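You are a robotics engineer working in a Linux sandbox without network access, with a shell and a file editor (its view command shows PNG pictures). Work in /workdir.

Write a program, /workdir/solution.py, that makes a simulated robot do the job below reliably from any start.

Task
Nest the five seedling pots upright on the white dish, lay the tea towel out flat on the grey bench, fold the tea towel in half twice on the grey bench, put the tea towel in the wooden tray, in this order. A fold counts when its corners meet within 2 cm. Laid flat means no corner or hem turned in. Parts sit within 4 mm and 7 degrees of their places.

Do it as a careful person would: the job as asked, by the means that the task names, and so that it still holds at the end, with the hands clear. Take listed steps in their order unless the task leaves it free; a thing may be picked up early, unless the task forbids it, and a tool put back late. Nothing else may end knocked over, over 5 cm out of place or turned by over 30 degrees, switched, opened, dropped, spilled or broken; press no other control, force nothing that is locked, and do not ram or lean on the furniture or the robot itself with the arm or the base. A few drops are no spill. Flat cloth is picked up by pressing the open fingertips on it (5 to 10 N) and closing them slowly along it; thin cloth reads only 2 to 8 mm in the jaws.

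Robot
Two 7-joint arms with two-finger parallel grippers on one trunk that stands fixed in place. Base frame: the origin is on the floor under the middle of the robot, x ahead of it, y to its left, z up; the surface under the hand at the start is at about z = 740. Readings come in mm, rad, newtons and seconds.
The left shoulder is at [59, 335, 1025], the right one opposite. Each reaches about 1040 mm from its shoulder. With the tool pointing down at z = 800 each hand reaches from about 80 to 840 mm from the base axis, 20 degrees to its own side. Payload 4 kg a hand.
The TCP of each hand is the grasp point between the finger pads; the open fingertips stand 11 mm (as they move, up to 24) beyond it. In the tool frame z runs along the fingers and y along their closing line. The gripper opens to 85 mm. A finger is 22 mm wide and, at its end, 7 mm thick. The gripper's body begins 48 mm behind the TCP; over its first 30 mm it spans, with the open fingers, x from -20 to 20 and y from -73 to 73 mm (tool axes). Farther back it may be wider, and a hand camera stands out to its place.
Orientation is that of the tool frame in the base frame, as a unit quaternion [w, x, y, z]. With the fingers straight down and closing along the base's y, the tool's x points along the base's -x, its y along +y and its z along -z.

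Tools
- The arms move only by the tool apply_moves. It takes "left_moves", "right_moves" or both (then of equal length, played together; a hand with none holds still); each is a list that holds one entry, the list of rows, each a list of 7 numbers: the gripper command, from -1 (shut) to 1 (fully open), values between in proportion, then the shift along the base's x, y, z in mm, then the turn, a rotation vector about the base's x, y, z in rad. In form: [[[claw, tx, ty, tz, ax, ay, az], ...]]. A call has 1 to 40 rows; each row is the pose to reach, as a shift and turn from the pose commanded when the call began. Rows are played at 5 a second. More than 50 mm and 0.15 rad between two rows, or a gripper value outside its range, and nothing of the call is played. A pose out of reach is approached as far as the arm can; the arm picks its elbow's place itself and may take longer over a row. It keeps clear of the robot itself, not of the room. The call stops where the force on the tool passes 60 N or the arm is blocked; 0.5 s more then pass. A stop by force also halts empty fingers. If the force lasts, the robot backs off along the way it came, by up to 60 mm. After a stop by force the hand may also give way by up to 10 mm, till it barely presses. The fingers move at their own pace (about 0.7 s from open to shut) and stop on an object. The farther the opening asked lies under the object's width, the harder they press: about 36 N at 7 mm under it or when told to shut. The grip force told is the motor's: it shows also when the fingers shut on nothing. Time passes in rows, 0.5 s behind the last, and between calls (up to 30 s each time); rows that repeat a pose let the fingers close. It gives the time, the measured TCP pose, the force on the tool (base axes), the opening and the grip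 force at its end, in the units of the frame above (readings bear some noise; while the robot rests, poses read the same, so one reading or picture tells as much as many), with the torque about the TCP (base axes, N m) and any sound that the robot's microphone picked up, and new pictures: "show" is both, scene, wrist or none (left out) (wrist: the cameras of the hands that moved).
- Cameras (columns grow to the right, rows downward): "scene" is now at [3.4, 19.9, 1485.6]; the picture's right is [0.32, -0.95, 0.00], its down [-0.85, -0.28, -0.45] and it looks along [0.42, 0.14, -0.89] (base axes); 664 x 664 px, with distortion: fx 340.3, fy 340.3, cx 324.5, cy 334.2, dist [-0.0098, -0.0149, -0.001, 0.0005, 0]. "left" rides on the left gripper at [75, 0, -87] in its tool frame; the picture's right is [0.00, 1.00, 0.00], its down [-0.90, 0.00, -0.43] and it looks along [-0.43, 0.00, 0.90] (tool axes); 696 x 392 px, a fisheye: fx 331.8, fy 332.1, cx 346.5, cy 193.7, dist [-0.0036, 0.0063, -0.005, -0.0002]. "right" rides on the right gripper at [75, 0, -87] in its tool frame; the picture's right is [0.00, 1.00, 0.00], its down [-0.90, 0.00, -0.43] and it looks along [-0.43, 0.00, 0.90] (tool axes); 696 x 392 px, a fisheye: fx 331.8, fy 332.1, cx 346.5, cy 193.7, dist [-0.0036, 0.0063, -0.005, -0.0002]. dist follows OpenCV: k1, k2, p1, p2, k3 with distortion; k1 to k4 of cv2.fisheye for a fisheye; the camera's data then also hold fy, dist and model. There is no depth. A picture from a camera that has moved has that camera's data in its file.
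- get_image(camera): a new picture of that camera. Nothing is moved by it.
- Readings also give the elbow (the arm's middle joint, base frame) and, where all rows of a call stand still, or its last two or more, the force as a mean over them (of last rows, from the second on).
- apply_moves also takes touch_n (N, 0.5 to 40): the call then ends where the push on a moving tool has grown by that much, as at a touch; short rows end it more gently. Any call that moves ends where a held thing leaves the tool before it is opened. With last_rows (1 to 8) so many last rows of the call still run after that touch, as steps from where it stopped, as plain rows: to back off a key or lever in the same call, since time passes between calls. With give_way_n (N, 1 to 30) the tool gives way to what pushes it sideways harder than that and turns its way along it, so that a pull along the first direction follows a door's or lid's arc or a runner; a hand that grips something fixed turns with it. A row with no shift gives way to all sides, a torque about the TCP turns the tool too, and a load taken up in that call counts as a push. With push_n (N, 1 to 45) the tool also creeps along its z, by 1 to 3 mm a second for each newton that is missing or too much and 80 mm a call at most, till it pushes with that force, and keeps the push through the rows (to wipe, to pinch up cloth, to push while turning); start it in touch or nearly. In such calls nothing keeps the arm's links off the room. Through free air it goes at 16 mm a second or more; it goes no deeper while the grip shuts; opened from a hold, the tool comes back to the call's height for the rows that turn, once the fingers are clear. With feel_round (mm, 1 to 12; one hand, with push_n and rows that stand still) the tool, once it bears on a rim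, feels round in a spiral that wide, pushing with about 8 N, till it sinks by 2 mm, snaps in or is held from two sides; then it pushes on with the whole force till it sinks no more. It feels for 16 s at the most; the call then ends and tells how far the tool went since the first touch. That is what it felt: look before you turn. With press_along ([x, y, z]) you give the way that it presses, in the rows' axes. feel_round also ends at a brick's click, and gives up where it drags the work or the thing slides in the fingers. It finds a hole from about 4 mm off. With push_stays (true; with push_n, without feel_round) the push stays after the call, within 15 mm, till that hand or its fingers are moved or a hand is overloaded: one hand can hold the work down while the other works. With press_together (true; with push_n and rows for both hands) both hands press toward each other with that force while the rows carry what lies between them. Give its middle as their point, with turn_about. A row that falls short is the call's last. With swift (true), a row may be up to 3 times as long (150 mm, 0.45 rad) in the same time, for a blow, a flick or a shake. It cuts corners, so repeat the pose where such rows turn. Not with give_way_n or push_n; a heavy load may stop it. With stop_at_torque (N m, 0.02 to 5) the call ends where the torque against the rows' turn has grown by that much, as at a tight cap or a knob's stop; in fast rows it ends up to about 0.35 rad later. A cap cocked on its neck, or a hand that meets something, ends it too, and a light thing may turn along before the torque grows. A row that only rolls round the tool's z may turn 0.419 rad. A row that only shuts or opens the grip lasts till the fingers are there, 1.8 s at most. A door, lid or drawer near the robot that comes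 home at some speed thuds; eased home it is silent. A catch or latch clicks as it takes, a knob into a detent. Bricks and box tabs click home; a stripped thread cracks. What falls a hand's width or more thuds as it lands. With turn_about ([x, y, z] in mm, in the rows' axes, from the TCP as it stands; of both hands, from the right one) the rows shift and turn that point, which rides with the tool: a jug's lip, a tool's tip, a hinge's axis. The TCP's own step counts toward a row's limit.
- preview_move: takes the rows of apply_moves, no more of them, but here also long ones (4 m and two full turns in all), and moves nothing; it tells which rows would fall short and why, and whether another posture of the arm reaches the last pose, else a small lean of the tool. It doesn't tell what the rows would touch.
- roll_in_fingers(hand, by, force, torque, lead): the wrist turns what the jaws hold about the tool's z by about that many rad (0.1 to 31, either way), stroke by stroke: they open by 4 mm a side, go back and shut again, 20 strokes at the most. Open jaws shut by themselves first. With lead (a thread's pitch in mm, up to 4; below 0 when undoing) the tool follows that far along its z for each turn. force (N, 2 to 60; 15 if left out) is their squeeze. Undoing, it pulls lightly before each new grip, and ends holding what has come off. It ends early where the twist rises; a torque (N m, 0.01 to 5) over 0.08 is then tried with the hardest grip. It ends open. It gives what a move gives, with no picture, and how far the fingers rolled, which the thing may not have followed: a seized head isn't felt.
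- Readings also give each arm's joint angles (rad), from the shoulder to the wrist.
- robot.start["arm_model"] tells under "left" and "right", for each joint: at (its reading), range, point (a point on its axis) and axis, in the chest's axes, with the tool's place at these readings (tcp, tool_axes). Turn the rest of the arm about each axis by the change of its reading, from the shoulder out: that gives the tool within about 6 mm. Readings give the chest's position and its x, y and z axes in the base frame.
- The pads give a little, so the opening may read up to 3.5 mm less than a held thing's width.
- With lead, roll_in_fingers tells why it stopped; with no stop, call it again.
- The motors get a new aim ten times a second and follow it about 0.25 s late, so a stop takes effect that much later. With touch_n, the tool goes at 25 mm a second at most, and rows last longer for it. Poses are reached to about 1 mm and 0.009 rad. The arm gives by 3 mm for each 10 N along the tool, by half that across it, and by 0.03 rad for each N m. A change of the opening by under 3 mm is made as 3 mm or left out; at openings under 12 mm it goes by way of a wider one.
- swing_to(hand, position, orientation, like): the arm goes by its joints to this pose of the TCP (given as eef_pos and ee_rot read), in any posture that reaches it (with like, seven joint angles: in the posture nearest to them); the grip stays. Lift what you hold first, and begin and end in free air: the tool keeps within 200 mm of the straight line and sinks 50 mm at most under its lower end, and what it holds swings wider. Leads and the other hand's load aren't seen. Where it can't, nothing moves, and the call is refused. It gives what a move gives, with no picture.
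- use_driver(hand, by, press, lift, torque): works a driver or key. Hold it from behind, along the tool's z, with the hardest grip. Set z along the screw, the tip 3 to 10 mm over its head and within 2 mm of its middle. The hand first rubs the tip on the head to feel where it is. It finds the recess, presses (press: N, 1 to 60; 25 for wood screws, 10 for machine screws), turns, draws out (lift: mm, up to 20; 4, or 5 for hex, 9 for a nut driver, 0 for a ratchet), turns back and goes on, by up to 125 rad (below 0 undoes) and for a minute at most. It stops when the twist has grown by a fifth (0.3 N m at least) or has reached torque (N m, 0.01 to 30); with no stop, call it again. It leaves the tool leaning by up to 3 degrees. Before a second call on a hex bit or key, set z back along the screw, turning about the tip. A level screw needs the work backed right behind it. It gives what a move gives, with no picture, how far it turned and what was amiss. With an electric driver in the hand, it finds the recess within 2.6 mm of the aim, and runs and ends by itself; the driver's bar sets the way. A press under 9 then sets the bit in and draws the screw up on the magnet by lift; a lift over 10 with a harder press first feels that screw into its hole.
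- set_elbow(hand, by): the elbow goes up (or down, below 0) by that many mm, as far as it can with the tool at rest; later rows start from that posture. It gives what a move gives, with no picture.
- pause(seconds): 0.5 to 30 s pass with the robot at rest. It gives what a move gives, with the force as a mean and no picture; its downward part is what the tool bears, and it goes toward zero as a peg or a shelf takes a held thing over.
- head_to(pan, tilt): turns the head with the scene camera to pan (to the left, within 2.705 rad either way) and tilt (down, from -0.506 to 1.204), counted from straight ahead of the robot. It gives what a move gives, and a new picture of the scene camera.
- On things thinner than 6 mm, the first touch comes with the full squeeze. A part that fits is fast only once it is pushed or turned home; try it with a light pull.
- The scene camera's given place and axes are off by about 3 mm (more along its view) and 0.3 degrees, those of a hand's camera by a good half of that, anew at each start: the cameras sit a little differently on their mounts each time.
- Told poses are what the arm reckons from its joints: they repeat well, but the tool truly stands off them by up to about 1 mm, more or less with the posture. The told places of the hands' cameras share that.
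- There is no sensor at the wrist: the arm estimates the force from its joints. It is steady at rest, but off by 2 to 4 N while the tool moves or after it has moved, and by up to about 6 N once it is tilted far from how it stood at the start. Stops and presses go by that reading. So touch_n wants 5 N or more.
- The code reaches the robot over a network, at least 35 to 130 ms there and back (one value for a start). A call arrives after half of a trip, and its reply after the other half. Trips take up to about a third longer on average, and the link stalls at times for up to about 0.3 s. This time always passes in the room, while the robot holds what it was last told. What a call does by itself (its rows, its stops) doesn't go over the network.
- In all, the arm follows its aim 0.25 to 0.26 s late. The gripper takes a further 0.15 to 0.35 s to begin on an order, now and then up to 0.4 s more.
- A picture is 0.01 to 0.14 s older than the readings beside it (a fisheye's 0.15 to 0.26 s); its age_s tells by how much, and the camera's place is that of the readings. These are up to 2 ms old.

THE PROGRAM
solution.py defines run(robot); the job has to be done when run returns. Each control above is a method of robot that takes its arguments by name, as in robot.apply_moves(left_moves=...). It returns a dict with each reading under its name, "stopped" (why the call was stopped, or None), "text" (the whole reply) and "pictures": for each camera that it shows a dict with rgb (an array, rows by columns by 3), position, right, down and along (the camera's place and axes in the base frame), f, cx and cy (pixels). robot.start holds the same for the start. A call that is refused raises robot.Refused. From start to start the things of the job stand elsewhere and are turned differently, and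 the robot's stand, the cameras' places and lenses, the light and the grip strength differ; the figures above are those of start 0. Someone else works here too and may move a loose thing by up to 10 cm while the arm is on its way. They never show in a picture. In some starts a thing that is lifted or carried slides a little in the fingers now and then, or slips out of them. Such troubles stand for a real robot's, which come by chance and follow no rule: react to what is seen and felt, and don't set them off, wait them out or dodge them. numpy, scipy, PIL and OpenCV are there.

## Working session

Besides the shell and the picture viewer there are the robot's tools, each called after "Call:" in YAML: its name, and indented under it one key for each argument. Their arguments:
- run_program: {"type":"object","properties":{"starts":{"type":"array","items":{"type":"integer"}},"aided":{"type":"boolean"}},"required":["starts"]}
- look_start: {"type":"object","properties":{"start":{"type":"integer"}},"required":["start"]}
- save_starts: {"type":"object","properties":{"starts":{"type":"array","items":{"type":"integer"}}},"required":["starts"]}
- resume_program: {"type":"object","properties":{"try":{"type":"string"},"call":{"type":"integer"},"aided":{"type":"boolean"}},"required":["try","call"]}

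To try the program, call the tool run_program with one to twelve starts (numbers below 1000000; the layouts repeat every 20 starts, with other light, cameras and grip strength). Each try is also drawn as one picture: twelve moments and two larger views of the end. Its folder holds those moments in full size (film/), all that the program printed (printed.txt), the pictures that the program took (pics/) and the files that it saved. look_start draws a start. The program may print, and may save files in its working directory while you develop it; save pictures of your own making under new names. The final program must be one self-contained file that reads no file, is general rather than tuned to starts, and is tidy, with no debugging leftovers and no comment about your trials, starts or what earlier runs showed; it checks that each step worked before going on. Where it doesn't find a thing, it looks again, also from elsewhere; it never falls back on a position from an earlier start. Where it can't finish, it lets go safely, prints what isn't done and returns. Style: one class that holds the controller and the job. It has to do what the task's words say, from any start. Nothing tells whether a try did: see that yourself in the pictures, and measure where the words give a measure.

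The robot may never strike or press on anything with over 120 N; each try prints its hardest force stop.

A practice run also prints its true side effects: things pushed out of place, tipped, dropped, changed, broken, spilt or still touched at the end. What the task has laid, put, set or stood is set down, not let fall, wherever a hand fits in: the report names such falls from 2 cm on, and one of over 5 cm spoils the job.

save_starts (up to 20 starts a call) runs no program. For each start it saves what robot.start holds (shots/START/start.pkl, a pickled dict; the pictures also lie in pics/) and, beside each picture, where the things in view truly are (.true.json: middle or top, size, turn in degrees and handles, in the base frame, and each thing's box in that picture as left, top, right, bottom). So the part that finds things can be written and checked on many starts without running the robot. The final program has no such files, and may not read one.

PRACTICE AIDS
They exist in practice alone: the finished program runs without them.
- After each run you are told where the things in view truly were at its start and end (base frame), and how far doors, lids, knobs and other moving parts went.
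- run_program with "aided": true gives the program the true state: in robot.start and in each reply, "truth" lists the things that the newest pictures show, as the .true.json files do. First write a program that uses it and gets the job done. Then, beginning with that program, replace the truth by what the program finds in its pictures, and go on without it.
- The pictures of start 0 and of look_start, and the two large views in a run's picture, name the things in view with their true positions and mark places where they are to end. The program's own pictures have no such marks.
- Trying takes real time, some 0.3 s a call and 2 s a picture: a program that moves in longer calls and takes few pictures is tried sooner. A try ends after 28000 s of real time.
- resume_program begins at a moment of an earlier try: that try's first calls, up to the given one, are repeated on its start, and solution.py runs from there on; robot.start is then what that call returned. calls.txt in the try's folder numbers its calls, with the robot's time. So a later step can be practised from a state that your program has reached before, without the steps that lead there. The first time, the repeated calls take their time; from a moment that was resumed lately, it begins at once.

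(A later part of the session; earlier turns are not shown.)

View /tmp/a.png

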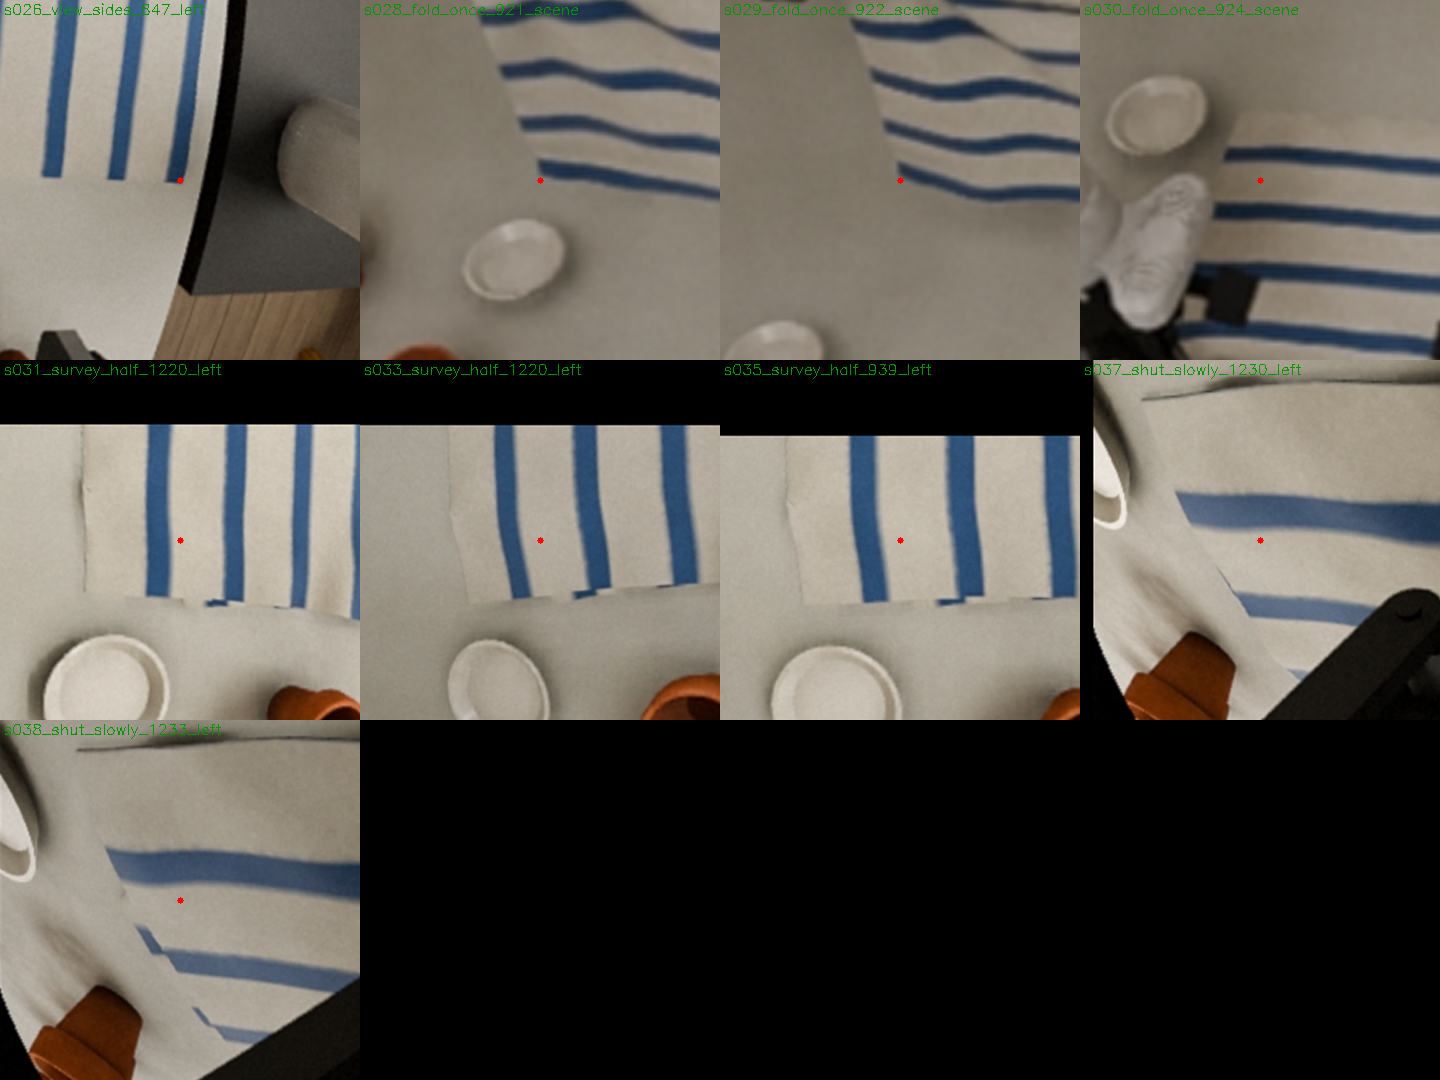

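```bash
cd /workdir && wc -l dev/main.py && sed -n 1,420p dev/main.py
```

```text
1078 dev/main.py
"""Nest the seedling pots on the dish, lay the tea towel flat, fold it twice and put it in the tray.

Places and directions in a plane are complex numbers, x + iy in the base frame. A hand's pose is the
place and height of its shut fingertips, the bearing of its camera, its lean and its opening.
"""
from collections import namedtuple
from contextlib import suppress

import cv2
import numpy as np
from scipy import ndimage, optimize
from scipy.spatial.transform import Rotation

HANDS = ("left", "right")
OTHER = {"left": "right", "right": "left"}
SIDE = {"left": 1, "right": -1}
INWARD = {"left": -np.pi / 2, "right": np.pi / 2}
SHOULDER = {"left": 59 + 335j, "right": 59 - 335j}
SHOULDER_Z = 1025.0
TIP = 24.0
WRIST = 334.0
BENCH = 740.0
FOOT = 540 + 0j

POT_RADIUS, POT_HEIGHT, POT_PITCH, POTS = 29.0, 56.0, 18.0, 5
POT_PARTS = (((8.5, 29.0), (-8.5, 29.0)), ((-8.5, 24.5), (-47.5, 17.0)))
LYING_TILT, LYING_COLLAR = 1.26, 30.0
DISH_RADIUS, DISH_HEIGHT, DISH_FLOOR = 37.0, 12.0, 4.0
LENGTH, WIDTH = 492.0, 340.0
FOLDED_LENGTH, FOLDED_WIDTH = 244.0, 166.0
PERIOD, BAND = 49.2, 13.0
PEAK = 2.18
TAIL = 20.0
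HEM = {False: BAND / 2, True: PERIOD - BAND / 2}

Corner = namedtuple("Corner", "at axis white out")


class Trouble(Exception):
    """A step did not work."""


def pose(at=np.nan, z=np.nan, yaw=np.nan, lean=np.nan, gap=np.nan):
    """A way point; what is left out stays as it is."""
    return np.array([at, z, yaw, lean, gap], complex)


def heading(angle):
    return np.exp(1j * angle)


def unit(vector):
    return vector / max(abs(vector), 1e-9)


def tilt(lean):
    return Rotation.from_rotvec([lean.imag, -lean.real, 0])


def tool_frame(way):
    """The TCP and the rotation of a pose."""
    turn = tilt(way[3]) * Rotation.from_euler("xz", [np.pi, way[2].real])
    return np.array([way[0].real, way[0].imag, way[1].real]) - turn.apply([0, 0, TIP]), turn


def level(z):
    """The map from places to points of a level plane."""
    return lambda at: np.stack([at.real, at.imag, np.full(np.shape(at), float(z))], -1)


def upright(foot, along):
    """The map from (length + i height) to points of an upright plane."""
    return lambda at: np.stack([foot.real + along.real * at.real, foot.imag + along.imag * at.real, at.imag], -1)


def grid(u0, u1, v0, v1, step):
    return np.arange(u0, u1 + 0.01, step)[:, None] + 1j * np.arange(v0, v1 + 0.01, step)


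def project(pic, points):
    rel = points - pic["position"]
    x, y, z = rel @ pic["right"], rel @ pic["down"], rel @ pic["along"]
    k = pic["dist"]
    if pic["model"] == "fisheye":
        r = np.hypot(x, y) + 1e-9
        t = np.arctan2(r, z)
        scale = t * np.polyval([k[3], k[2], k[1], k[0], 1], t * t) / r
        u, v = x * scale, y * scale
    else:
        a, b = x / np.maximum(z, 1e-3), y / np.maximum(z, 1e-3)
        r2 = np.minimum(a * a + b * b, 2.5)
        scale = np.polyval([k[4], k[1], k[0], 1], r2)
        u = a * scale + 2 * k[2] * a * b + k[3] * (r2 + 2 * a * a)
        v = b * scale + k[2] * (r2 + 2 * b * b) + 2 * k[3] * a * b
    return np.clip(pic["f"] * u + pic["cx"], -9, 9999), np.clip(pic["fy"] * v + pic["cy"], -9, 9999)


def sample(pic, layer, points):
    """A layer of the picture at a 2-D array of points; NaN where they are out of view."""
    u, v = project(pic, points)
    return cv2.remap(pic[layer], u.astype(np.float32), v.astype(np.float32), cv2.INTER_LINEAR, borderValue=np.nan)


def with_layers(pic):
    """Adds colour layers that are measured against the bench, so light and colour cast drop out."""
    pic = dict(pic, colour=cv2.GaussianBlur(np.asarray(pic["rgb"], np.float32), (0, 0), 0.6) + 4)
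    seen = sample(pic, "colour", level(BENCH)(grid(220, 900, -400, 750, 12))).reshape(-1, 3)
    seen = seen[np.all(seen > 0, axis=1)]
    if len(seen) < 50:
        seen = pic["colour"].reshape(-1, 3)
    white = np.median(seen[seen.min(1) >= np.median(seen.min(1))], 0)
    red, green, blue = np.moveaxis(pic["colour"] / white, 2, 0).astype(np.float32)
    dark = np.maximum(red, blue) < 0.22
    pic["light"] = np.log((red + green + blue) / 3)
    pic["red"] = np.log(red / green)
    pic["yellow"] = np.log(green / blue)
    pic["blue"] = np.where(dark, np.nan, np.clip((1 - red / blue) / 0.55, 0, 1)).astype(np.float32)
    return pic


def descend(cost, start, step):
    simplex = start + np.vstack([np.zeros(len(start)), step * np.eye(len(start))])
    return optimize.minimize(cost, start, method="Nelder-Mead", options=dict(initial_simplex=simplex, xatol=0.2))


def camera_place(pic):
    return complex(*pic["position"][:2])


def fit_rim(pic, layer, guess, z, radius, spread):
    """Fits a circle to where a layer falls off, on the side away from the camera.

    Gives its centre, the height at which it has the known radius, and the share of it that fits.
    """
    centre, size = guess, radius
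    for reach in (8, 4):
        rays = unit(centre - camera_place(pic)) * heading(np.linspace(-spread, spread, 60))
        steps = size + np.arange(-reach, reach, 0.25)
        values = sample(pic, layer, level(z)(centre + rays[:, None] * steps))
        if layer == "red":
            values = np.minimum(values, 0.55)
        fall = -ndimage.gaussian_filter1d(np.nan_to_num(values, nan=9), 3, axis=1, order=1)
        edge = centre + rays * steps[fall.argmax(1)]
        fit = optimize.least_squares(lambda p: abs(edge - p[0] - 1j * p[1]) - p[2],
                                     [centre.real, centre.imag, size], loss="cauchy", f_scale=0.5)
        centre, size = complex(*fit.x[:2]), fit.x[2]
    scale = radius / size
    good = (abs(fit.fun) < 1.0) & (fall.max(1) > 0.003)
    return (camera_place(pic) + (centre - camera_place(pic)) * scale,
            pic["position"][2] + (z - pic["position"][2]) * scale, good.mean())


def ring(inner, outer, step):
    half = step * np.ceil(outer / step)
    r = abs(grid(-half, half, -half, half, step))
    mask = ((r >= inner) & (r <= outer)).astype(np.float32)
    return mask / mask.sum()


def find_pots(pic, z):
    """Places of the pot rims that show at a height."""
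    cells = grid(170, 900, -450, 900, 2.0)
    clay = (sample(pic, "red", level(z)(cells)) > 0.45).astype(np.float32)
    inside = cv2.filter2D(clay, -1, ring(0, POT_RADIUS - 2, 2.0))
    score = inside - 0.6 * cv2.filter2D(clay, -1, ring(POT_RADIUS + 1, POT_RADIUS + 7, 2.0))
    pots = []
    while score.max() > 0.55:
        pots.append(cells.flat[score.argmax()])
        score[abs(cells - pots[-1]) < 1.8 * POT_RADIUS] = 0
    return pots


def fit_lying_pot(pic, guess):
    """The middle of a lying pot's collar, the bearing of its mouth, and the share of its outline that fits."""
    clay, circle = pic["red"] > 0.25, heading(np.arange(20) * np.pi / 10)
    parts = [np.vstack([level(z)(radius * circle) for z, radius in part]) for part in POT_PARTS]

    def misfit(p):
        drawn = np.zeros(clay.shape, np.uint8)
        for part in parts:
            points = tilt(-LYING_TILT * heading(p[2] / 30)).apply(part) + [p[0], p[1], BENCH + LYING_COLLAR]
            cv2.fillConvexPoly(drawn, cv2.convexHull(np.c_[project(pic, points)].round().astype(np.int32)), 1)
        return -clay[drawn > 0].sum() / max(drawn.sum(), 1)

    starts = [np.array([at.real, at.imag, 30 * angle]) for angle in np.arange(8) * np.pi / 4
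              for at in [guess + 12 * heading(angle)]]
    fit = min((descend(misfit, start, 8) for start in starts), key=lambda fit: fit.fun)
    return complex(*fit.x[:2]), fit.x[2] / 30, -fit.fun


def find_edge(pic, around):
    """How far ahead the bench begins."""
    cells = around.imag * 1j + grid(130, 260, -150, 150, 1.0)
    light = np.nan_to_num(sample(pic, "light", level(BENCH)(cells)))
    return np.median(cells.real[ndimage.gaussian_filter1d(light, 2, axis=0, order=1).argmax(0), 0])


def find_tray(pic):
    """The tray's middle, its long axis, its length and its width, or None."""
    cells = grid(190, 900, -550, 750, 2.0)
    red, yellow = (sample(pic, layer, level(BENCH + 28)(cells)) for layer in ("red", "yellow"))
    wood = ndimage.binary_opening((red > 0.17) & (red < 0.5) & (yellow > 0.3) & (yellow < 1.0), np.ones((4, 4)))
    labels, _ = ndimage.label(wood)
    for k in np.argsort(-np.bincount(labels.ravel())[1:])[:3]:
        spots = cells[labels == k + 1]
        centre, size, angle = cv2.minAreaRect(np.c_[spots.real, spots.imag].astype(np.float32))
        if 200 < min(size) < 275 and 280 < max(size) < 350:
            axis = heading(np.radians(angle)) * (1 if size[0] > size[1] else 1j)
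            return complex(*centre), axis * np.sign(axis.real), max(size), min(size)
    return None


def find_dish(pic, around, reach):
    """The best match for a colourless disc that is lighter than its surround all the way round."""
    cells = around + grid(-reach - 45, reach + 45, -reach - 45, reach + 45, 1.5)
    points = level(BENCH + DISH_HEIGHT)(cells)
    light = sample(pic, "light", points)
    plain = (abs(sample(pic, "red", points)) < 0.15) & (light > -0.8)
    light = cv2.GaussianBlur(np.where(plain, light, np.nan), (0, 0), 0.8)
    steps = []
    for ray in heading(np.arange(24) * np.pi / 12):
        inner, outer = (ray * r / 1.5 for r in (DISH_RADIUS - 3, DISH_RADIUS + 3))
        steps.append(np.roll(light, (-round(inner.real), -round(inner.imag)), (0, 1))
                     - np.roll(light, (-round(outer.real), -round(outer.imag)), (0, 1)))
    score = np.clip(np.nan_to_num(steps), -0.1, 0.06).mean(0) / 0.06
    score[cv2.filter2D(plain.astype(np.float32), -1, ring(0, DISH_RADIUS - 4, 1.5)) < 0.9] = 0
    score[abs(cells - around) > reach] = 0
    return cells.flat[score.argmax()], score.max()


def stripe_depth(at, count, width):
    """How far inside the stripes a place is; the first stripe runs from 0 to i * width."""
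    nearest = np.clip(np.round(at.real / PERIOD), 0, count - 1) * PERIOD
    return np.minimum(BAND / 2 - abs(at.real - nearest), abs(width) / 2 - abs(at.imag - width / 2))


def find_stripes(pic, plane, count, width, window, guess, reach, angles):
    """Fits the part of the stripe pattern inside a window.

    Gives the end of the first stripe, the direction across the stripes, and how well they fit (0 to 1).
    """
    step = 3.0
    cells = grid(*window, step)
    middle = cells.mean()
    pattern = np.clip(stripe_depth(cells, count, width) / 2, -1, 1).astype(np.float32)
    reach = step * round(reach / step)
    wide = grid(window[0] - reach, window[1] + reach, window[2] - reach, window[3] + reach, step)
    best = (-np.inf,)
    for angle in angles:
        blue = np.nan_to_num(sample(pic, "blue", plane(guess + heading(angle) * (wide - middle))))
        _, score, _, (j, i) = cv2.minMaxLoc(cv2.matchTemplate(blue, pattern, cv2.TM_CCORR))
        if score > best[0]:
            best = score, guess + heading(angle) * (wide[i, j] - cells[0, 0]), angle
    cells = grid(*window, 1.5)
    depth = stripe_depth(cells, count, width)
    pattern = np.clip(depth / 2, -1, 1)
    arm = abs(cells[0, 0] - middle)

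    def seen(p):
        return np.nan_to_num(sample(pic, "blue", plane(complex(p[0], p[1]) + heading(p[2] / arm) * (cells - middle))))

    fit = descend(lambda p: -(seen(p) * pattern).mean(), np.array([best[1].real, best[1].imag, best[2] * arm]), 3)
    blue = seen(fit.x) > 0.5
    quality = blue[depth > 2.5].mean() - blue[depth < -3].sum() / (depth > 0).sum()
    axis = heading(fit.x[2] / arm)
    return complex(*fit.x[:2]) - axis * middle, axis, quality


def sharp_rise(profile):
    """The highest rise near the middle of a profile, over and above the slope beside it."""
    smooth = ndimage.uniform_filter1d(profile, 4)
    rise = smooth[6:] - smooth[:-6]
    return (rise[6:-6] - np.maximum(np.minimum(rise[:-12], rise[12:]), 0)).max()


def white_corner(pic, tip, axis, side):
    """Whether both edges of a white corner show at a place, and whether they run on right to its tip."""
    cells = grid(-14, 28, -14, 66, 1.0)
    points = level(BENCH + 2)(tip + axis * (cells.real + 1j * side * cells.imag))
    light, red, yellow = (sample(pic, layer, points) for layer in ("light", "red", "yellow"))
    if not (light[16:] > np.median(light[-4:]) - 0.45).all() or yellow[16:].max() > 0.4:
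        return False, False
    cloth = light + 2 * red + yellow
    edges = sharp_rise(cloth[18:, :29].mean(0)), sharp_rise(cloth[:29, 22:].mean(1))
    ends = sharp_rise(cloth[16:29, :29].mean(0)), sharp_rise(cloth[:29, 16:29].mean(1))
    return min(edges) > 0.01, sum(ends) > min(sum(edges) / 2, 0.04)


def find_corner(pic, guess, side, bearings, reach, least=0.6):
    """A corner of the towel: its place, its long edge's direction, whether its hem is white and its tip lies out."""
    window = (-51, 60, *sorted((-30 * side, 70 * side)))
    end, axis, quality = find_stripes(pic, level(BENCH + 2), 2, side * WIDTH, window, guess, reach, bearings)
    if quality < least:
        raise Trouble("a corner of the towel does not show")
    white, out = map(bool, white_corner(pic, end - axis * HEM[True], axis, side))
    if not white:
        tip = level(BENCH + 2)(end + axis * grid(-3, 3, *sorted((4 * side, 14 * side)), 1.0))
        out = bool(sample(pic, "blue", tip).mean() > 0.5)
    return Corner(end - axis * HEM[white], axis, white, out)


def side_by_side(left, right, distance):
    """Whether two places lie across the bench from each other, about as far apart as they do on the flat towel."""
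    return -70 < abs(left - right) - distance < 25 and abs(np.angle((left - right) / 1j)) < 0.5


def lies_flat(hems):
    """Whether all four tips lie out, a full length and width apart, with one white hem and one blue."""
    if len(hems) < 2:
        return False
    far, near = hems[1], hems[-1]
    return (all(corner.out for hem in hems.values() for corner in hem.values())
            and all(abs(abs(far[hand].at - near[hand].at) - LENGTH) < 12 and far[hand].white != near[hand].white for hand in HANDS)
            and all(abs(abs(hem["left"].at - hem["right"].at) - WIDTH) < 14 for hem in hems.values())
            and far["left"].white == far["right"].white)


def stripe_reach(pic, z, start, along, out):
    """How far the stripes of any layer reach beyond a line, at the near and at the far end of the folded towel."""
    cells = grid(-10, FOLDED_LENGTH + 10, -45, 45, 1.0)
    blue = sample(pic, "blue", level(z)(start + along * cells.real + out * cells.imag)) > 0.5
    reach = np.where(ndimage.binary_opening(blue, np.ones((5, 1))), cells.imag + 0.5, -45).max(1)
    return np.array([reach[:80].max(), reach[-115:].max()])


def hanging_outline(before, after, plane, cells):
    """For each column of an upright plane, how far down the cloth has come between two pictures."""
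    points = plane(cells)
    old, new = (np.sqrt(np.exp(sample(pic, "light", points))) * 2 for pic in (before, after))
    plain = [(sample(pic, "red", points) < 0.2) & (sample(pic, "yellow", points) < 0.35) for pic in (before, after)]
    blue = sample(after, "blue", points) > 0.5
    change = new - old * np.nanmedian(new / old)
    sharp, busy = (np.nan_to_num(ndimage.gaussian_gradient_magnitude(layer, 1.2)) for layer in (change, old))
    sharp = (sharp > max(0.008, 3.5 * np.median(sharp)) + 0.2 * busy) & ndimage.binary_erosion(plain[1], iterations=4)
    cloth = ndimage.binary_opening(sharp | plain[1] & (abs(change) > 0.2) | blue, np.ones((2, 2)))
    labels, _ = ndimage.label(ndimage.binary_dilation(cloth, iterations=2))
    joined = np.bincount(labels.ravel(), (blue | cloth & (cells.imag > cells.imag.max() - 45)).ravel()) > 30
    return np.where(joined[labels] & cloth, cells.imag + 3, np.inf).min(1)


def lowest_tip(outlines, heights, eye, plane, cells):
    """The lowest tip of a cloth that was seen at three heights, or None; a nearer tip seems to sink faster."""
    across, last = cells.real[:, 0], outlines[-1]
    tips = []
    for k in np.flatnonzero((last == ndimage.minimum_filter1d(last, 31)) & (last < last.min() + 40)):
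        column = across[(abs(across - across[k]) < 15) & (last < last[k] + 3)].mean()
        seen = np.array([outline[abs(across - column) < 9].min() for outline in outlines])
        if np.isfinite(seen).all() and abs(seen[0] + seen[2] - 2 * seen[1]) < 7:
            depth = (heights[0] - heights[2]) / max(seen[0] - seen[2], 1)
            if 0.45 < depth < 1.6:
                tips.append(eye + depth * (plane(np.array(column + 1j * seen[2])) - eye))
    return min(tips, key=lambda tip: tip[2], default=None)


class Job:
    def __init__(self, robot):
        self.robot = robot
        self.now = robot.start
        self.yaw = {hand: np.pi for hand in HANDS}
        self.gap = {hand: 85.0 for hand in HANDS}
        self.nested = 0
        self.skew = 0

    # Moving and looking

    def state(self, hand):
        w, x, y, z = self.now[hand + "_ee_rot"]
        turn = Rotation.from_quat([x, y, z, w])
        axis = turn.apply([0, 0, 1])
        tip = np.array(self.now[hand + "_eef_pos"]) + TIP * axis
        lean = unit(complex(*axis[:2])) * np.arccos(np.clip(-axis[2], -1, 1))
        side = complex(*(tilt(lean).inv() * turn).apply([1, 0, 0])[:2])
        self.yaw[hand] += np.angle(side / heading(self.yaw[hand]))
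        return pose(complex(*tip[:2]), tip[2], self.yaw[hand], lean, self.gap[hand])

    def place(self, hand):
        return self.state(hand)[0]

    def height(self, hand):
        return self.state(hand)[1].real

    def opening(self, hand):
        return self.now[hand + "_finger_gap"]

    def move(self, ways, step=44.0, hold=0, **options):
        """Takes the hands together through their way points; False where the robot stopped early."""
        goals, legs = {hand: self.state(hand) for hand in ways}, []
        for k in range(max(map(len, ways.values()))):
            points = {hand: way[min(k, len(way) - 1)] for hand, way in ways.items()}
            goals = {hand: np.where(np.isnan(points[hand]), goals[hand], points[hand]) for hand in ways}
            legs.append(goals)
        while legs:
            rows = [{hand: self.state(hand) for hand in ways}]
            while legs and len(rows) <= 34:
                here, there = rows[-1], legs[0]
                change = [abs(there[hand] - here[hand]) for hand in ways]
                count = int(np.ceil(max(max(np.hypot(c[0], c[1]) / step, (c[2] + c[3]) / 0.14, 1) for c in change)))
                fits = min(count, 35 - len(rows))
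                rows += [{hand: here[hand] + (there[hand] - here[hand]) * (k + 1) / count for hand in ways}
                         for k in range(fits)]
                if fits == count:
                    legs.pop(0)
            if not self.play(rows + ([] if legs else rows[-1:] * hold), options):
                return False
            if legs and self.miss(rows[-1]) > 40:
                raise Trouble("a pose is out of reach")
        if not options and self.miss(goals) > 25:
            raise Trouble("a pose is out of reach")
        return True

    def play(self, rows, options):
        moves = {}
        for hand in rows[0]:
            start, facing = tool_frame(rows[0][hand])
            lines = []
            for row in rows[1:]:
                tcp, turn = tool_frame(row[hand])
                claw = np.clip(row[hand][4].real / 42.5 - 1, -1, 1)
                lines.append([float(x) for x in (claw, *(tcp - start), *(turn * facing.inv()).as_rotvec())])
            moves[hand + "_moves"] = [lines]
```

```bash
cd /workdir && sed -n 420,800p dev/main.py
```

```text
            moves[hand + "_moves"] = [lines]
        try:
            self.now = self.robot.apply_moves(**moves, **options)
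        except self.robot.Refused as refusal:
            raise Trouble(f"a move was refused: {refusal}") from refusal
        for hand, last in rows[-1].items():
            self.gap[hand] = last[4].real
            self.yaw[hand] = (self.yaw[hand] + last[2].real) / 2
        if "left the tool" in (self.now["stopped"] or ""):
            raise Trouble("what the hand held slipped out")
        return not self.now["stopped"]

    def miss(self, goals):
        return max(np.hypot(*abs(self.state(hand) - goal)[:2]) for hand, goal in goals.items())

    def go(self, hand, *way, **options):
        return self.move({hand: way}, **options)

    def travel(self, ways, **options):
        """A move that nothing should stop."""
        if not self.move(ways, **options):
            raise Trouble(self.now["stopped"])

    def look(self, camera):
        return with_layers(self.robot.get_image(camera=camera)["pictures"][camera])

    def lean_for(self, hand, at, z, toward, lean=0):
        """Adds to a lean the least in one direction with which a hand reaches a place."""
        for angle in sorted(np.arange(-10, 20) * 0.05, key=abs):
            total = lean + angle * toward
            wrist = at - WRIST * np.sin(abs(total)) * unit(total) - SHOULDER[hand]
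            if 262 < np.hypot(abs(wrist), z + WRIST * np.cos(abs(total)) - SHOULDER_Z) < 700:
                return total
        raise Trouble("a place is out of reach")

    def over(self, hand, at, z, yaw, gap=np.nan, lean=0):
        """A pose whose closing line stays level, leaning as far as the reach needs."""
        return pose(at, z, yaw, self.lean_for(hand, at, z, heading(yaw), lean), gap)

    def reaching(self, hand, at, z, yaw, lean):
        """A pose that leans further, in line with the arm, where the reach needs it."""
        return pose(at, z, yaw, self.lean_for(hand, at, z, unit(at - SHOULDER[hand]), lean))

    def rise(self, hand, z):
        return pose(z=max(z, self.height(hand)))

    def twisted(self, hand):
        joints = self.now[hand + "_joint angles"]
        return joints[1] < -0.15 or abs(joints[2]) > 1.1

    def unwind(self, hand):
        """Turns a nearly upright upper arm back about its own axis; the hand stays where it is."""
        joints = self.now[hand + "_joint angles"]
        if abs(joints[2]) > 0.4:
            like = [float(np.angle(heading(joints[0] - joints[2]))), abs(joints[1]), 0.0, *joints[3:]]
            with suppress(self.robot.Refused):
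                self.now = self.robot.swing_to(hand=hand, position=self.now[hand + "_eef_pos"],
                                               orientation=self.now[hand + "_ee_rot"], like=like)

    def park(self, *hands):
        for hand in filter(self.twisted, hands):
            self.go(hand, self.rise(hand, 930), pose(370 + 440j * SIDE[hand], 1040, -1.2 * SIDE[hand], 0, 85))
            self.unwind(hand)
        self.travel({hand: [self.rise(hand, 930), pose(450 + 560j * SIDE[hand], 1000, -1.2 * SIDE[hand], 0, 85)]
                     for hand in hands})

    def locate_tray(self):
        for pan, nod in ((0.1, 1.0), (-0.25, 1.1), (0.4, 0.9)):
            self.now = self.robot.head_to(pan=pan, tilt=nod)
            self.tray = find_tray(self.look("scene"))
            if self.tray:
                return
        for at in (450 - 250j, 450 + 0j):
            self.travel({"right": [self.over("right", at, 1080, INWARD["right"], 85)]}, hold=1)
            self.tray = find_tray(self.look("right"))
            self.park("right")
            if self.tray:
                return
        raise Trouble("the tray does not show")

    # The pots

    def stack_top(self, count):
        return BENCH + DISH_FLOOR + POT_HEIGHT + POT_PITCH * (count - 1)

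    def rim(self, pic, layer, guess, z, radius, spread):
        """Fits a rim in a picture of the left hand, allowing for how its camera sits."""
        centre, z, share = fit_rim(pic, layer, guess, z, radius, spread)
        return centre - self.skew * heading(self.yaw["left"]), z, share

    def overview(self, around):
        self.travel({"left": [self.rise("left", 900), self.over("left", around - 20j, 1050, -np.pi / 2, 85)]}, hold=1)
        return self.look("left")

    def locate_dish(self):
        """Finds the dish from two opposite sides, which also shows how far off the camera sits."""
        self.now = self.robot.head_to(pan=0.25, tilt=1.0)
        pots = find_pots(self.look("scene"), BENCH + POT_HEIGHT)
        around = np.mean(pots) if pots else 450 + 450j
        for shift in (80, 100 - 120j, 100 + 120j, -60):
            pic = self.overview(around + shift)
            self.dish, score = find_dish(pic, around, 300)
            if score > 0.7:
                break
        else:
            raise Trouble("the dish does not show")
        self.edge = find_edge(pic, camera_place(pic))
        self.skew, seen = 0, []
        for yaw in (-np.pi / 2, np.pi / 2):
            self.travel({"left": [pose(self.dish - 50 * heading(yaw), 850, yaw, 0)]}, hold=2)
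            pic = self.look("left")
            self.dish, _ = find_dish(pic, self.dish, 110)
            seen.append(self.rim(pic, "light", self.dish, BENCH + DISH_HEIGHT, DISH_RADIUS, 2.6)[0])
        if abs(seen[1] - seen[0]) < 12:
            self.dish, self.skew = np.mean(seen), (seen[1] - seen[0]) / 2j

    def locate_stack(self, pic):
        """Follows the dish if it has been moved, and counts the pots on it by the height of the top rim."""
        if self.nested:
            top = self.stack_top(self.nested)
            fits = [self.rim(pic, "red", pot, top, POT_RADIUS, 2.2) for pot in find_pots(pic, top) if abs(pot - self.dish) < 110]
            fits = [fit for fit in fits if fit[2] > 0.6 and fit[1] < self.height("left") - 10]
            if not fits:
                raise Trouble("the stack does not show")
            centre, z, _ = min(fits, key=lambda fit: abs(fit[0] - self.dish) + 3 * abs(fit[1] - top))
            self.nested = int(np.clip(round((z - self.stack_top(0)) / POT_PITCH), 1, POTS))
        else:
            centre, score = find_dish(pic, self.dish, 110)
            if score < 0.6:
                raise Trouble("the dish does not show")
            centre = self.rim(pic, "light", centre, BENCH + DISH_HEIGHT, DISH_RADIUS, 2.6)[0]
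        if abs(centre - self.dish) > 6:
            self.dish = centre

    def loose_pots(self, pic):
        pots = [pot for pot in find_pots(pic, BENCH + POT_HEIGHT) if abs(pot - self.dish) > 55]
        return sorted(pots, key=lambda pot: abs(pot - self.dish))

    def nest_pots(self):
        self.locate_dish()
        pots = []
        for attempt in range(4 * POTS):
            try:
                if self.nested == POTS:
                    self.travel({"left": [pose(self.dish - 55 * heading(self.yaw["left"]), self.stack_top(POTS) + 50)]}, hold=1)
                    self.locate_stack(self.look("left"))
                    if self.nested == POTS:
                        return
                if not pots:
                    pots = self.loose_pots(self.overview(self.dish - 70 + 50j + (attempt > 0) * 110 * heading(attempt)))
                if pots:
                    self.set_pot(self.take_pot(pots.pop(0), pots))
            except Trouble as trouble:
                print("Trying a pot again:", trouble)
                pots = []
        raise Trouble("not all pots could be nested")

    def take_pot(self, pot, others):
        others = np.array([*others, self.dish])

        def room(yaw):
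            fingers = pot + heading(yaw) * np.array([11 + 48j, -11 + 48j, 11 - 48j, -11 - 48j])
            return min(abs(fingers[:, None] - others).min(), POT_RADIUS + 22) - abs(yaw)

        yaw = max(np.linspace(-np.pi / 2, np.pi / 2, 13), key=room)
        rim = BENCH + POT_HEIGHT
        clear = max(rim, self.stack_top(self.nested)) + 25
        self.travel({"left": [self.rise("left", clear), self.over("left", pot, clear, yaw, 74), pose(z=rim + 35)]}, hold=1)
        pic = self.look("left")
        near = [seen for seen in find_pots(pic, rim) if abs(seen - pot) < 25]
        if not near:
            raise Trouble("the pot has moved")
        pot, z, share = self.rim(pic, "red", near[0], rim, POT_RADIUS, 1.8)
        if share < 0.6 or abs(z - rim) > 12:
            self.stand_up(pic, near[0], others)
            raise Trouble("the pot was not upright")
        self.travel({"left": [self.over("left", pot, rim + 8, yaw)]})
        self.go("left", pose(pot, rim - 17), step=5, touch_n=8)
        if self.height("left") < rim - 12:
            self.go("left", pose(gap=52))
        if not self.has_pot():
            self.go("left", pose(gap=74))
            raise Trouble("the pot was missed")
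        return yaw

    def stand_up(self, pic, pot, others):
        """Takes a lying pot by its collar with the hand leaning, and tips it upright onto a free spot."""
        collar, mouth, share = fit_lying_pot(pic, pot)
        if share < 0.94:
            return
        clear = self.stack_top(POTS) + 40
        mouth = (mouth + 2.3) % (2 * np.pi) - 2.3

        def grip(at, z, yaw, lean, beyond):
            return pose(at + beyond * np.sin(lean) * heading(yaw), z - beyond * np.cos(lean), yaw, lean * heading(yaw))

        z, lean = BENCH + LYING_COLLAR, -0.4
        self.travel({"left": [pose(z=clear), pose(collar, clear, mouth, 0, 78), grip(collar, z, mouth, lean, -45)]})
        self.go("left", grip(collar, z, mouth, lean, 12), step=5, touch_n=10)
        self.go("left", pose(gap=52))
        if not self.has_pot():
            self.go("left", pose(gap=78))
            return
        spots = (self.dish + grid(-230, -30, 40, 170, 10.0)).ravel()
        spots = spots[abs(spots + 300j - SHOULDER["left"]) < 680]
        spot = spots[abs(spots[:, None] - others).min(1).argmax()]
        z, yaw = BENCH + POT_HEIGHT - 8.5, -np.pi / 2
        self.travel({"left": [pose(z=clear), grip(spot, clear + 12, yaw, lean, 12),
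                              grip(spot, clear, yaw, lean + LYING_TILT, 12), grip(spot, z + 15, yaw, lean + LYING_TILT, 12)]})
        self.go("left", pose(z=self.height("left") - 18), step=3, touch_n=5)
        self.go("left", pose(gap=76))
        self.travel({"left": [grip(spot, z, yaw, lean + LYING_TILT, -50), pose(z=clear)]}, step=25)

    def has_pot(self):
        return 54.5 < self.opening("left") < 62

    def set_pot(self, yaw):
        carry = max(self.stack_top(self.nested), BENCH + POT_HEIGHT) + POT_HEIGHT - 3
        self.travel({"left": [pose(z=carry), pose(self.dish - 55 * heading(yaw), carry, yaw, 0)]}, hold=1)
        self.locate_stack(self.look("left"))
        if not self.has_pot():
            raise Trouble("the pot slipped out")
        seat = self.stack_top(self.nested + 1) - 17
        self.travel({"left": [pose(self.dish, carry, yaw, 0)]})
        self.go("left", pose(self.dish, seat - 4, yaw, 0), step=5, touch_n=5)
        self.go("left", pose(gap=72))
        self.travel({"left": [pose(z=seat + 45)]})
        self.nested += 1

    # Holding cloth

    def press(self, spots, gap, push=9.0, layers=1):
        """Presses the fingertips on the cloth; spots holds a place, a yaw and a lean for each hand."""
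        touch = np.interp(gap, [0, 30, 45, 60, 85], [1.5, 1, -0.5, -3.7, -12]) + BENCH + 2.5 * layers
        self.travel({hand: [self.over(hand, at, touch + z, yaw, gap, lean) for z in (45, 5)]
                     for hand, (at, yaw, lean) in spots.items()})
        self.bear_down(spots, push)

    def bear_down(self, hands, push):
        for _ in range(4):
            self.move({hand: [pose()] for hand in hands}, hold=2, push_n=push)
            if all(self.now[hand + "_contact_force"][2] > push - 3 for hand in hands):
                return

    def shut_slowly(self, gap, push, side=0):
        """Closes the pressed fingers of both hands; where a side is given, the fingers on that side stay put."""
        gaps = [*np.arange(gap - 3.5, 12, -3.5), 0]
        self.move({hand: [pose(self.place(hand) + side * (gap - now) / 2, gap=now) for now in gaps] for hand in HANDS},
                  hold=3, push_n=push)

    def pinch(self, spots, gap, push=9.0):
        self.press(spots, gap, push)
        self.move({hand: [pose(gap=0)] for hand in spots}, push_n=push)

    def holds(self, hand):
        return self.opening(hand) > 1.1

    def carry(self, ways, **options):
        self.travel(ways, **options)
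        if not all(map(self.holds, ways)):
            raise Trouble("the towel slipped out")

    def pair(self, middle, half, z, lean=0, roll=0, shy=0):
        """Poses of both hands side by side, their cameras toward each other.

        The right hand may roll as it leans, and the left one may shy from the pots.
        """
        return [self.reaching("left", middle + 1j * half, z, INWARD["left"], lean + 1j * shy),
                self.reaching("right", middle - 1j * half, z, INWARD["right"] + roll * lean, lean)]

    def carry_pairs(self, pairs, **options):
        self.carry(dict(zip(HANDS, zip(*pairs))), **options)

    # Laying the towel flat

    def grab_heap(self, hand):
        cells = grid(self.edge, 760, -450, 700, 3.0)
        spots = cells[sample(self.look("scene"), "blue", level(BENCH + 20)(cells)) > 0.5]
        at = spots[abs(spots - spots.mean()).argmin()]
        yaw = INWARD[hand] / 2
        self.travel({hand: [self.over(hand, at, 950, yaw, 60), self.over(hand, at, 830, yaw)]})
        self.go(hand, pose(z=BENCH - 8), step=5, touch_n=5)
        self.move({hand: [pose(gap=0)]}, push_n=7)
        self.carry({hand: [pose(z=950), pose(z=1150, lean=0.7 * unit(at - SHOULDER[hand]))]}, step=35)

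    def hoist(self, holder, at, z):
        high = heading(-1.2 * SIDE[holder])
        self.carry({holder: [pose(at, z, np.angle(high), 1.5 * high)]}, step=35)
        self.unwind(holder)

    def find_tip(self, holder, facing):
        """Lowers the hanging towel in steps before the other hand's camera, till its lowest tip is located."""
        taker = OTHER[holder]
        self.hoist(holder, FOOT, 1610)
        self.travel({taker: [pose(FOOT - 170 * facing, 935, np.angle(facing), 1.58 * facing, 85)]}, hold=8)
        pic = self.look(taker)
        plane, cells = upright(FOOT, 1j * facing), grid(-180, 180, 850, 1050, 1.5)
        outlines, heights = [], []
        for z in range(1570, 1000, -40):
            self.carry({holder: [pose(FOOT, z)]}, step=20, hold=2)
            before, pic = pic, self.look(taker)
            outlines.append(hanging_outline(before, pic, plane, cells))
            heights.append(self.height(holder))
            tip = lowest_tip(outlines[-3:], heights[-3:], pic["position"], plane, cells) if len(heights) > 2 else None
            if tip is not None and 890 < tip[2] < 1030:
                return complex(*tip[:2]), tip[2]
            if outlines[-1].min() < 865:
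                break
        return None

    def take_lowest(self, holder):
        """Hangs the towel from one hand and takes its lowest corner with the other; gives the length between."""
        taker = OTHER[holder]
        for bearing in (1.3, 1.5, 1.2, 1.4):
            facing = heading(-bearing * SIDE[taker])
            tip = self.find_tip(holder, facing)
            if tip is None:
                continue
            at, z = tip[0], tip[1] + 21
            self.travel({taker: [pose(at - 90 * facing, z), pose(at + 22 * facing, z)]}, step=30)
            self.go(taker, pose(gap=0))
            if self.holds(taker):
                self.go(holder, pose(z=min(self.height(holder) + 110, 1615)), step=5, touch_n=5)
                length = np.hypot(abs(self.place(holder) - self.place(taker)), self.height(holder) - self.height(taker))
                self.carry({holder: [pose(z=self.height(holder) - 15)], taker: [pose()]})
                return length
            self.go(taker, pose(gap=85))
            self.travel({taker: [pose(at - 120 * facing)]})
        raise Trouble("the towel's lowest corner could not be taken")

    def hand_over(self, holder, length):
        """Brings the lower hand over the upper one, which lets go where the towel falls clear of the bench."""
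        taker, side = OTHER[holder], 1j * SIDE[holder]
        low, high = self.height(taker), 1420
        self.carry({holder: [pose(FOOT + 100 * side, low + 0.8 * length), pose(z=high - 0.45 * length)],
                    taker: [pose(FOOT - 60 * side, low + 0.1 * length), pose(z=high)]}, step=35)
        self.go(holder, pose(gap=85))
        self.travel({holder: [pose(FOOT + 200 * side)]})
        if self.twisted(holder):
            self.park(holder)

    def lay_diagonal(self, length):
        """Lays the towel down from two opposite corners, so that the other two stick out; the left hand lets go."""
        half = length / 2 - 12
        y = 1j * (self.dish.imag + 5 - half)

        def both(x, z, left, right):
            return [self.reaching("left", x + y + 1j * half, z, -1.1, -1j * left),
                    self.reaching("right", x + y - 1j * half, z, np.pi / 2, 1j * right)]

        self.carry_pairs([both(540, 1130, 0.2, 0.4)], step=35, hold=2)
        self.carry_pairs([both(590, 1090, 0.2, 0.4), both(460, 1000, 0.2, 0.3), both(350, 900, 0.3, 0.2),
                          both(260, 800, 0.35, 0)], step=28)
        self.go("left", pose(z=780))
        self.go("left", pose(gap=60))
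        self.travel({"left": [pose(self.place("left") + 50j, 850), pose(z=930)]})

    def view_peaks(self):
        """A picture of the two corners that stick out, and where the right one is expected."""
        guess = self.place("right") - 250j * heading(PEAK)
        self.travel({"left": [self.rise("left", 930), self.over("left", guess + 10, 950, PEAK - 1.5 * np.pi, 85)]}, hold=1)
        return self.look("left"), guess

    def uncover(self, pic, guess):
        """Turns the left corner's flap back from where it covers the right one."""
        corner, axis, *_ = find_corner(pic, guess + 240j, -1, -PEAK + np.arange(-8, 9) * 0.1, 130)
        self.pinch({"left": (corner + axis * (40 - 22j), np.angle(1j * axis), 0)}, 54)
        at = self.place("left")
        way = [(at - 40, 830), (at - 120, 825), (280 + 1j * at.imag, 780)]
        self.carry({"left": [self.reaching("left", spot, z, np.angle(1j * axis), 0) for spot, z in way]}, step=25)
        self.go("left", pose(gap=60))

    def pinch_peak(self):
        """The left hand pinches the corner that shares a hem with the right hand's."""
        for look in range(2):
            pic, guess = self.view_peaks()
            with suppress(Trouble):
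                corner, axis, *_ = find_corner(pic, guess, 1, PEAK + np.arange(-8, 9) * 0.1, 130, 0.75)
                break
            if not look:
                self.uncover(pic, guess)
```

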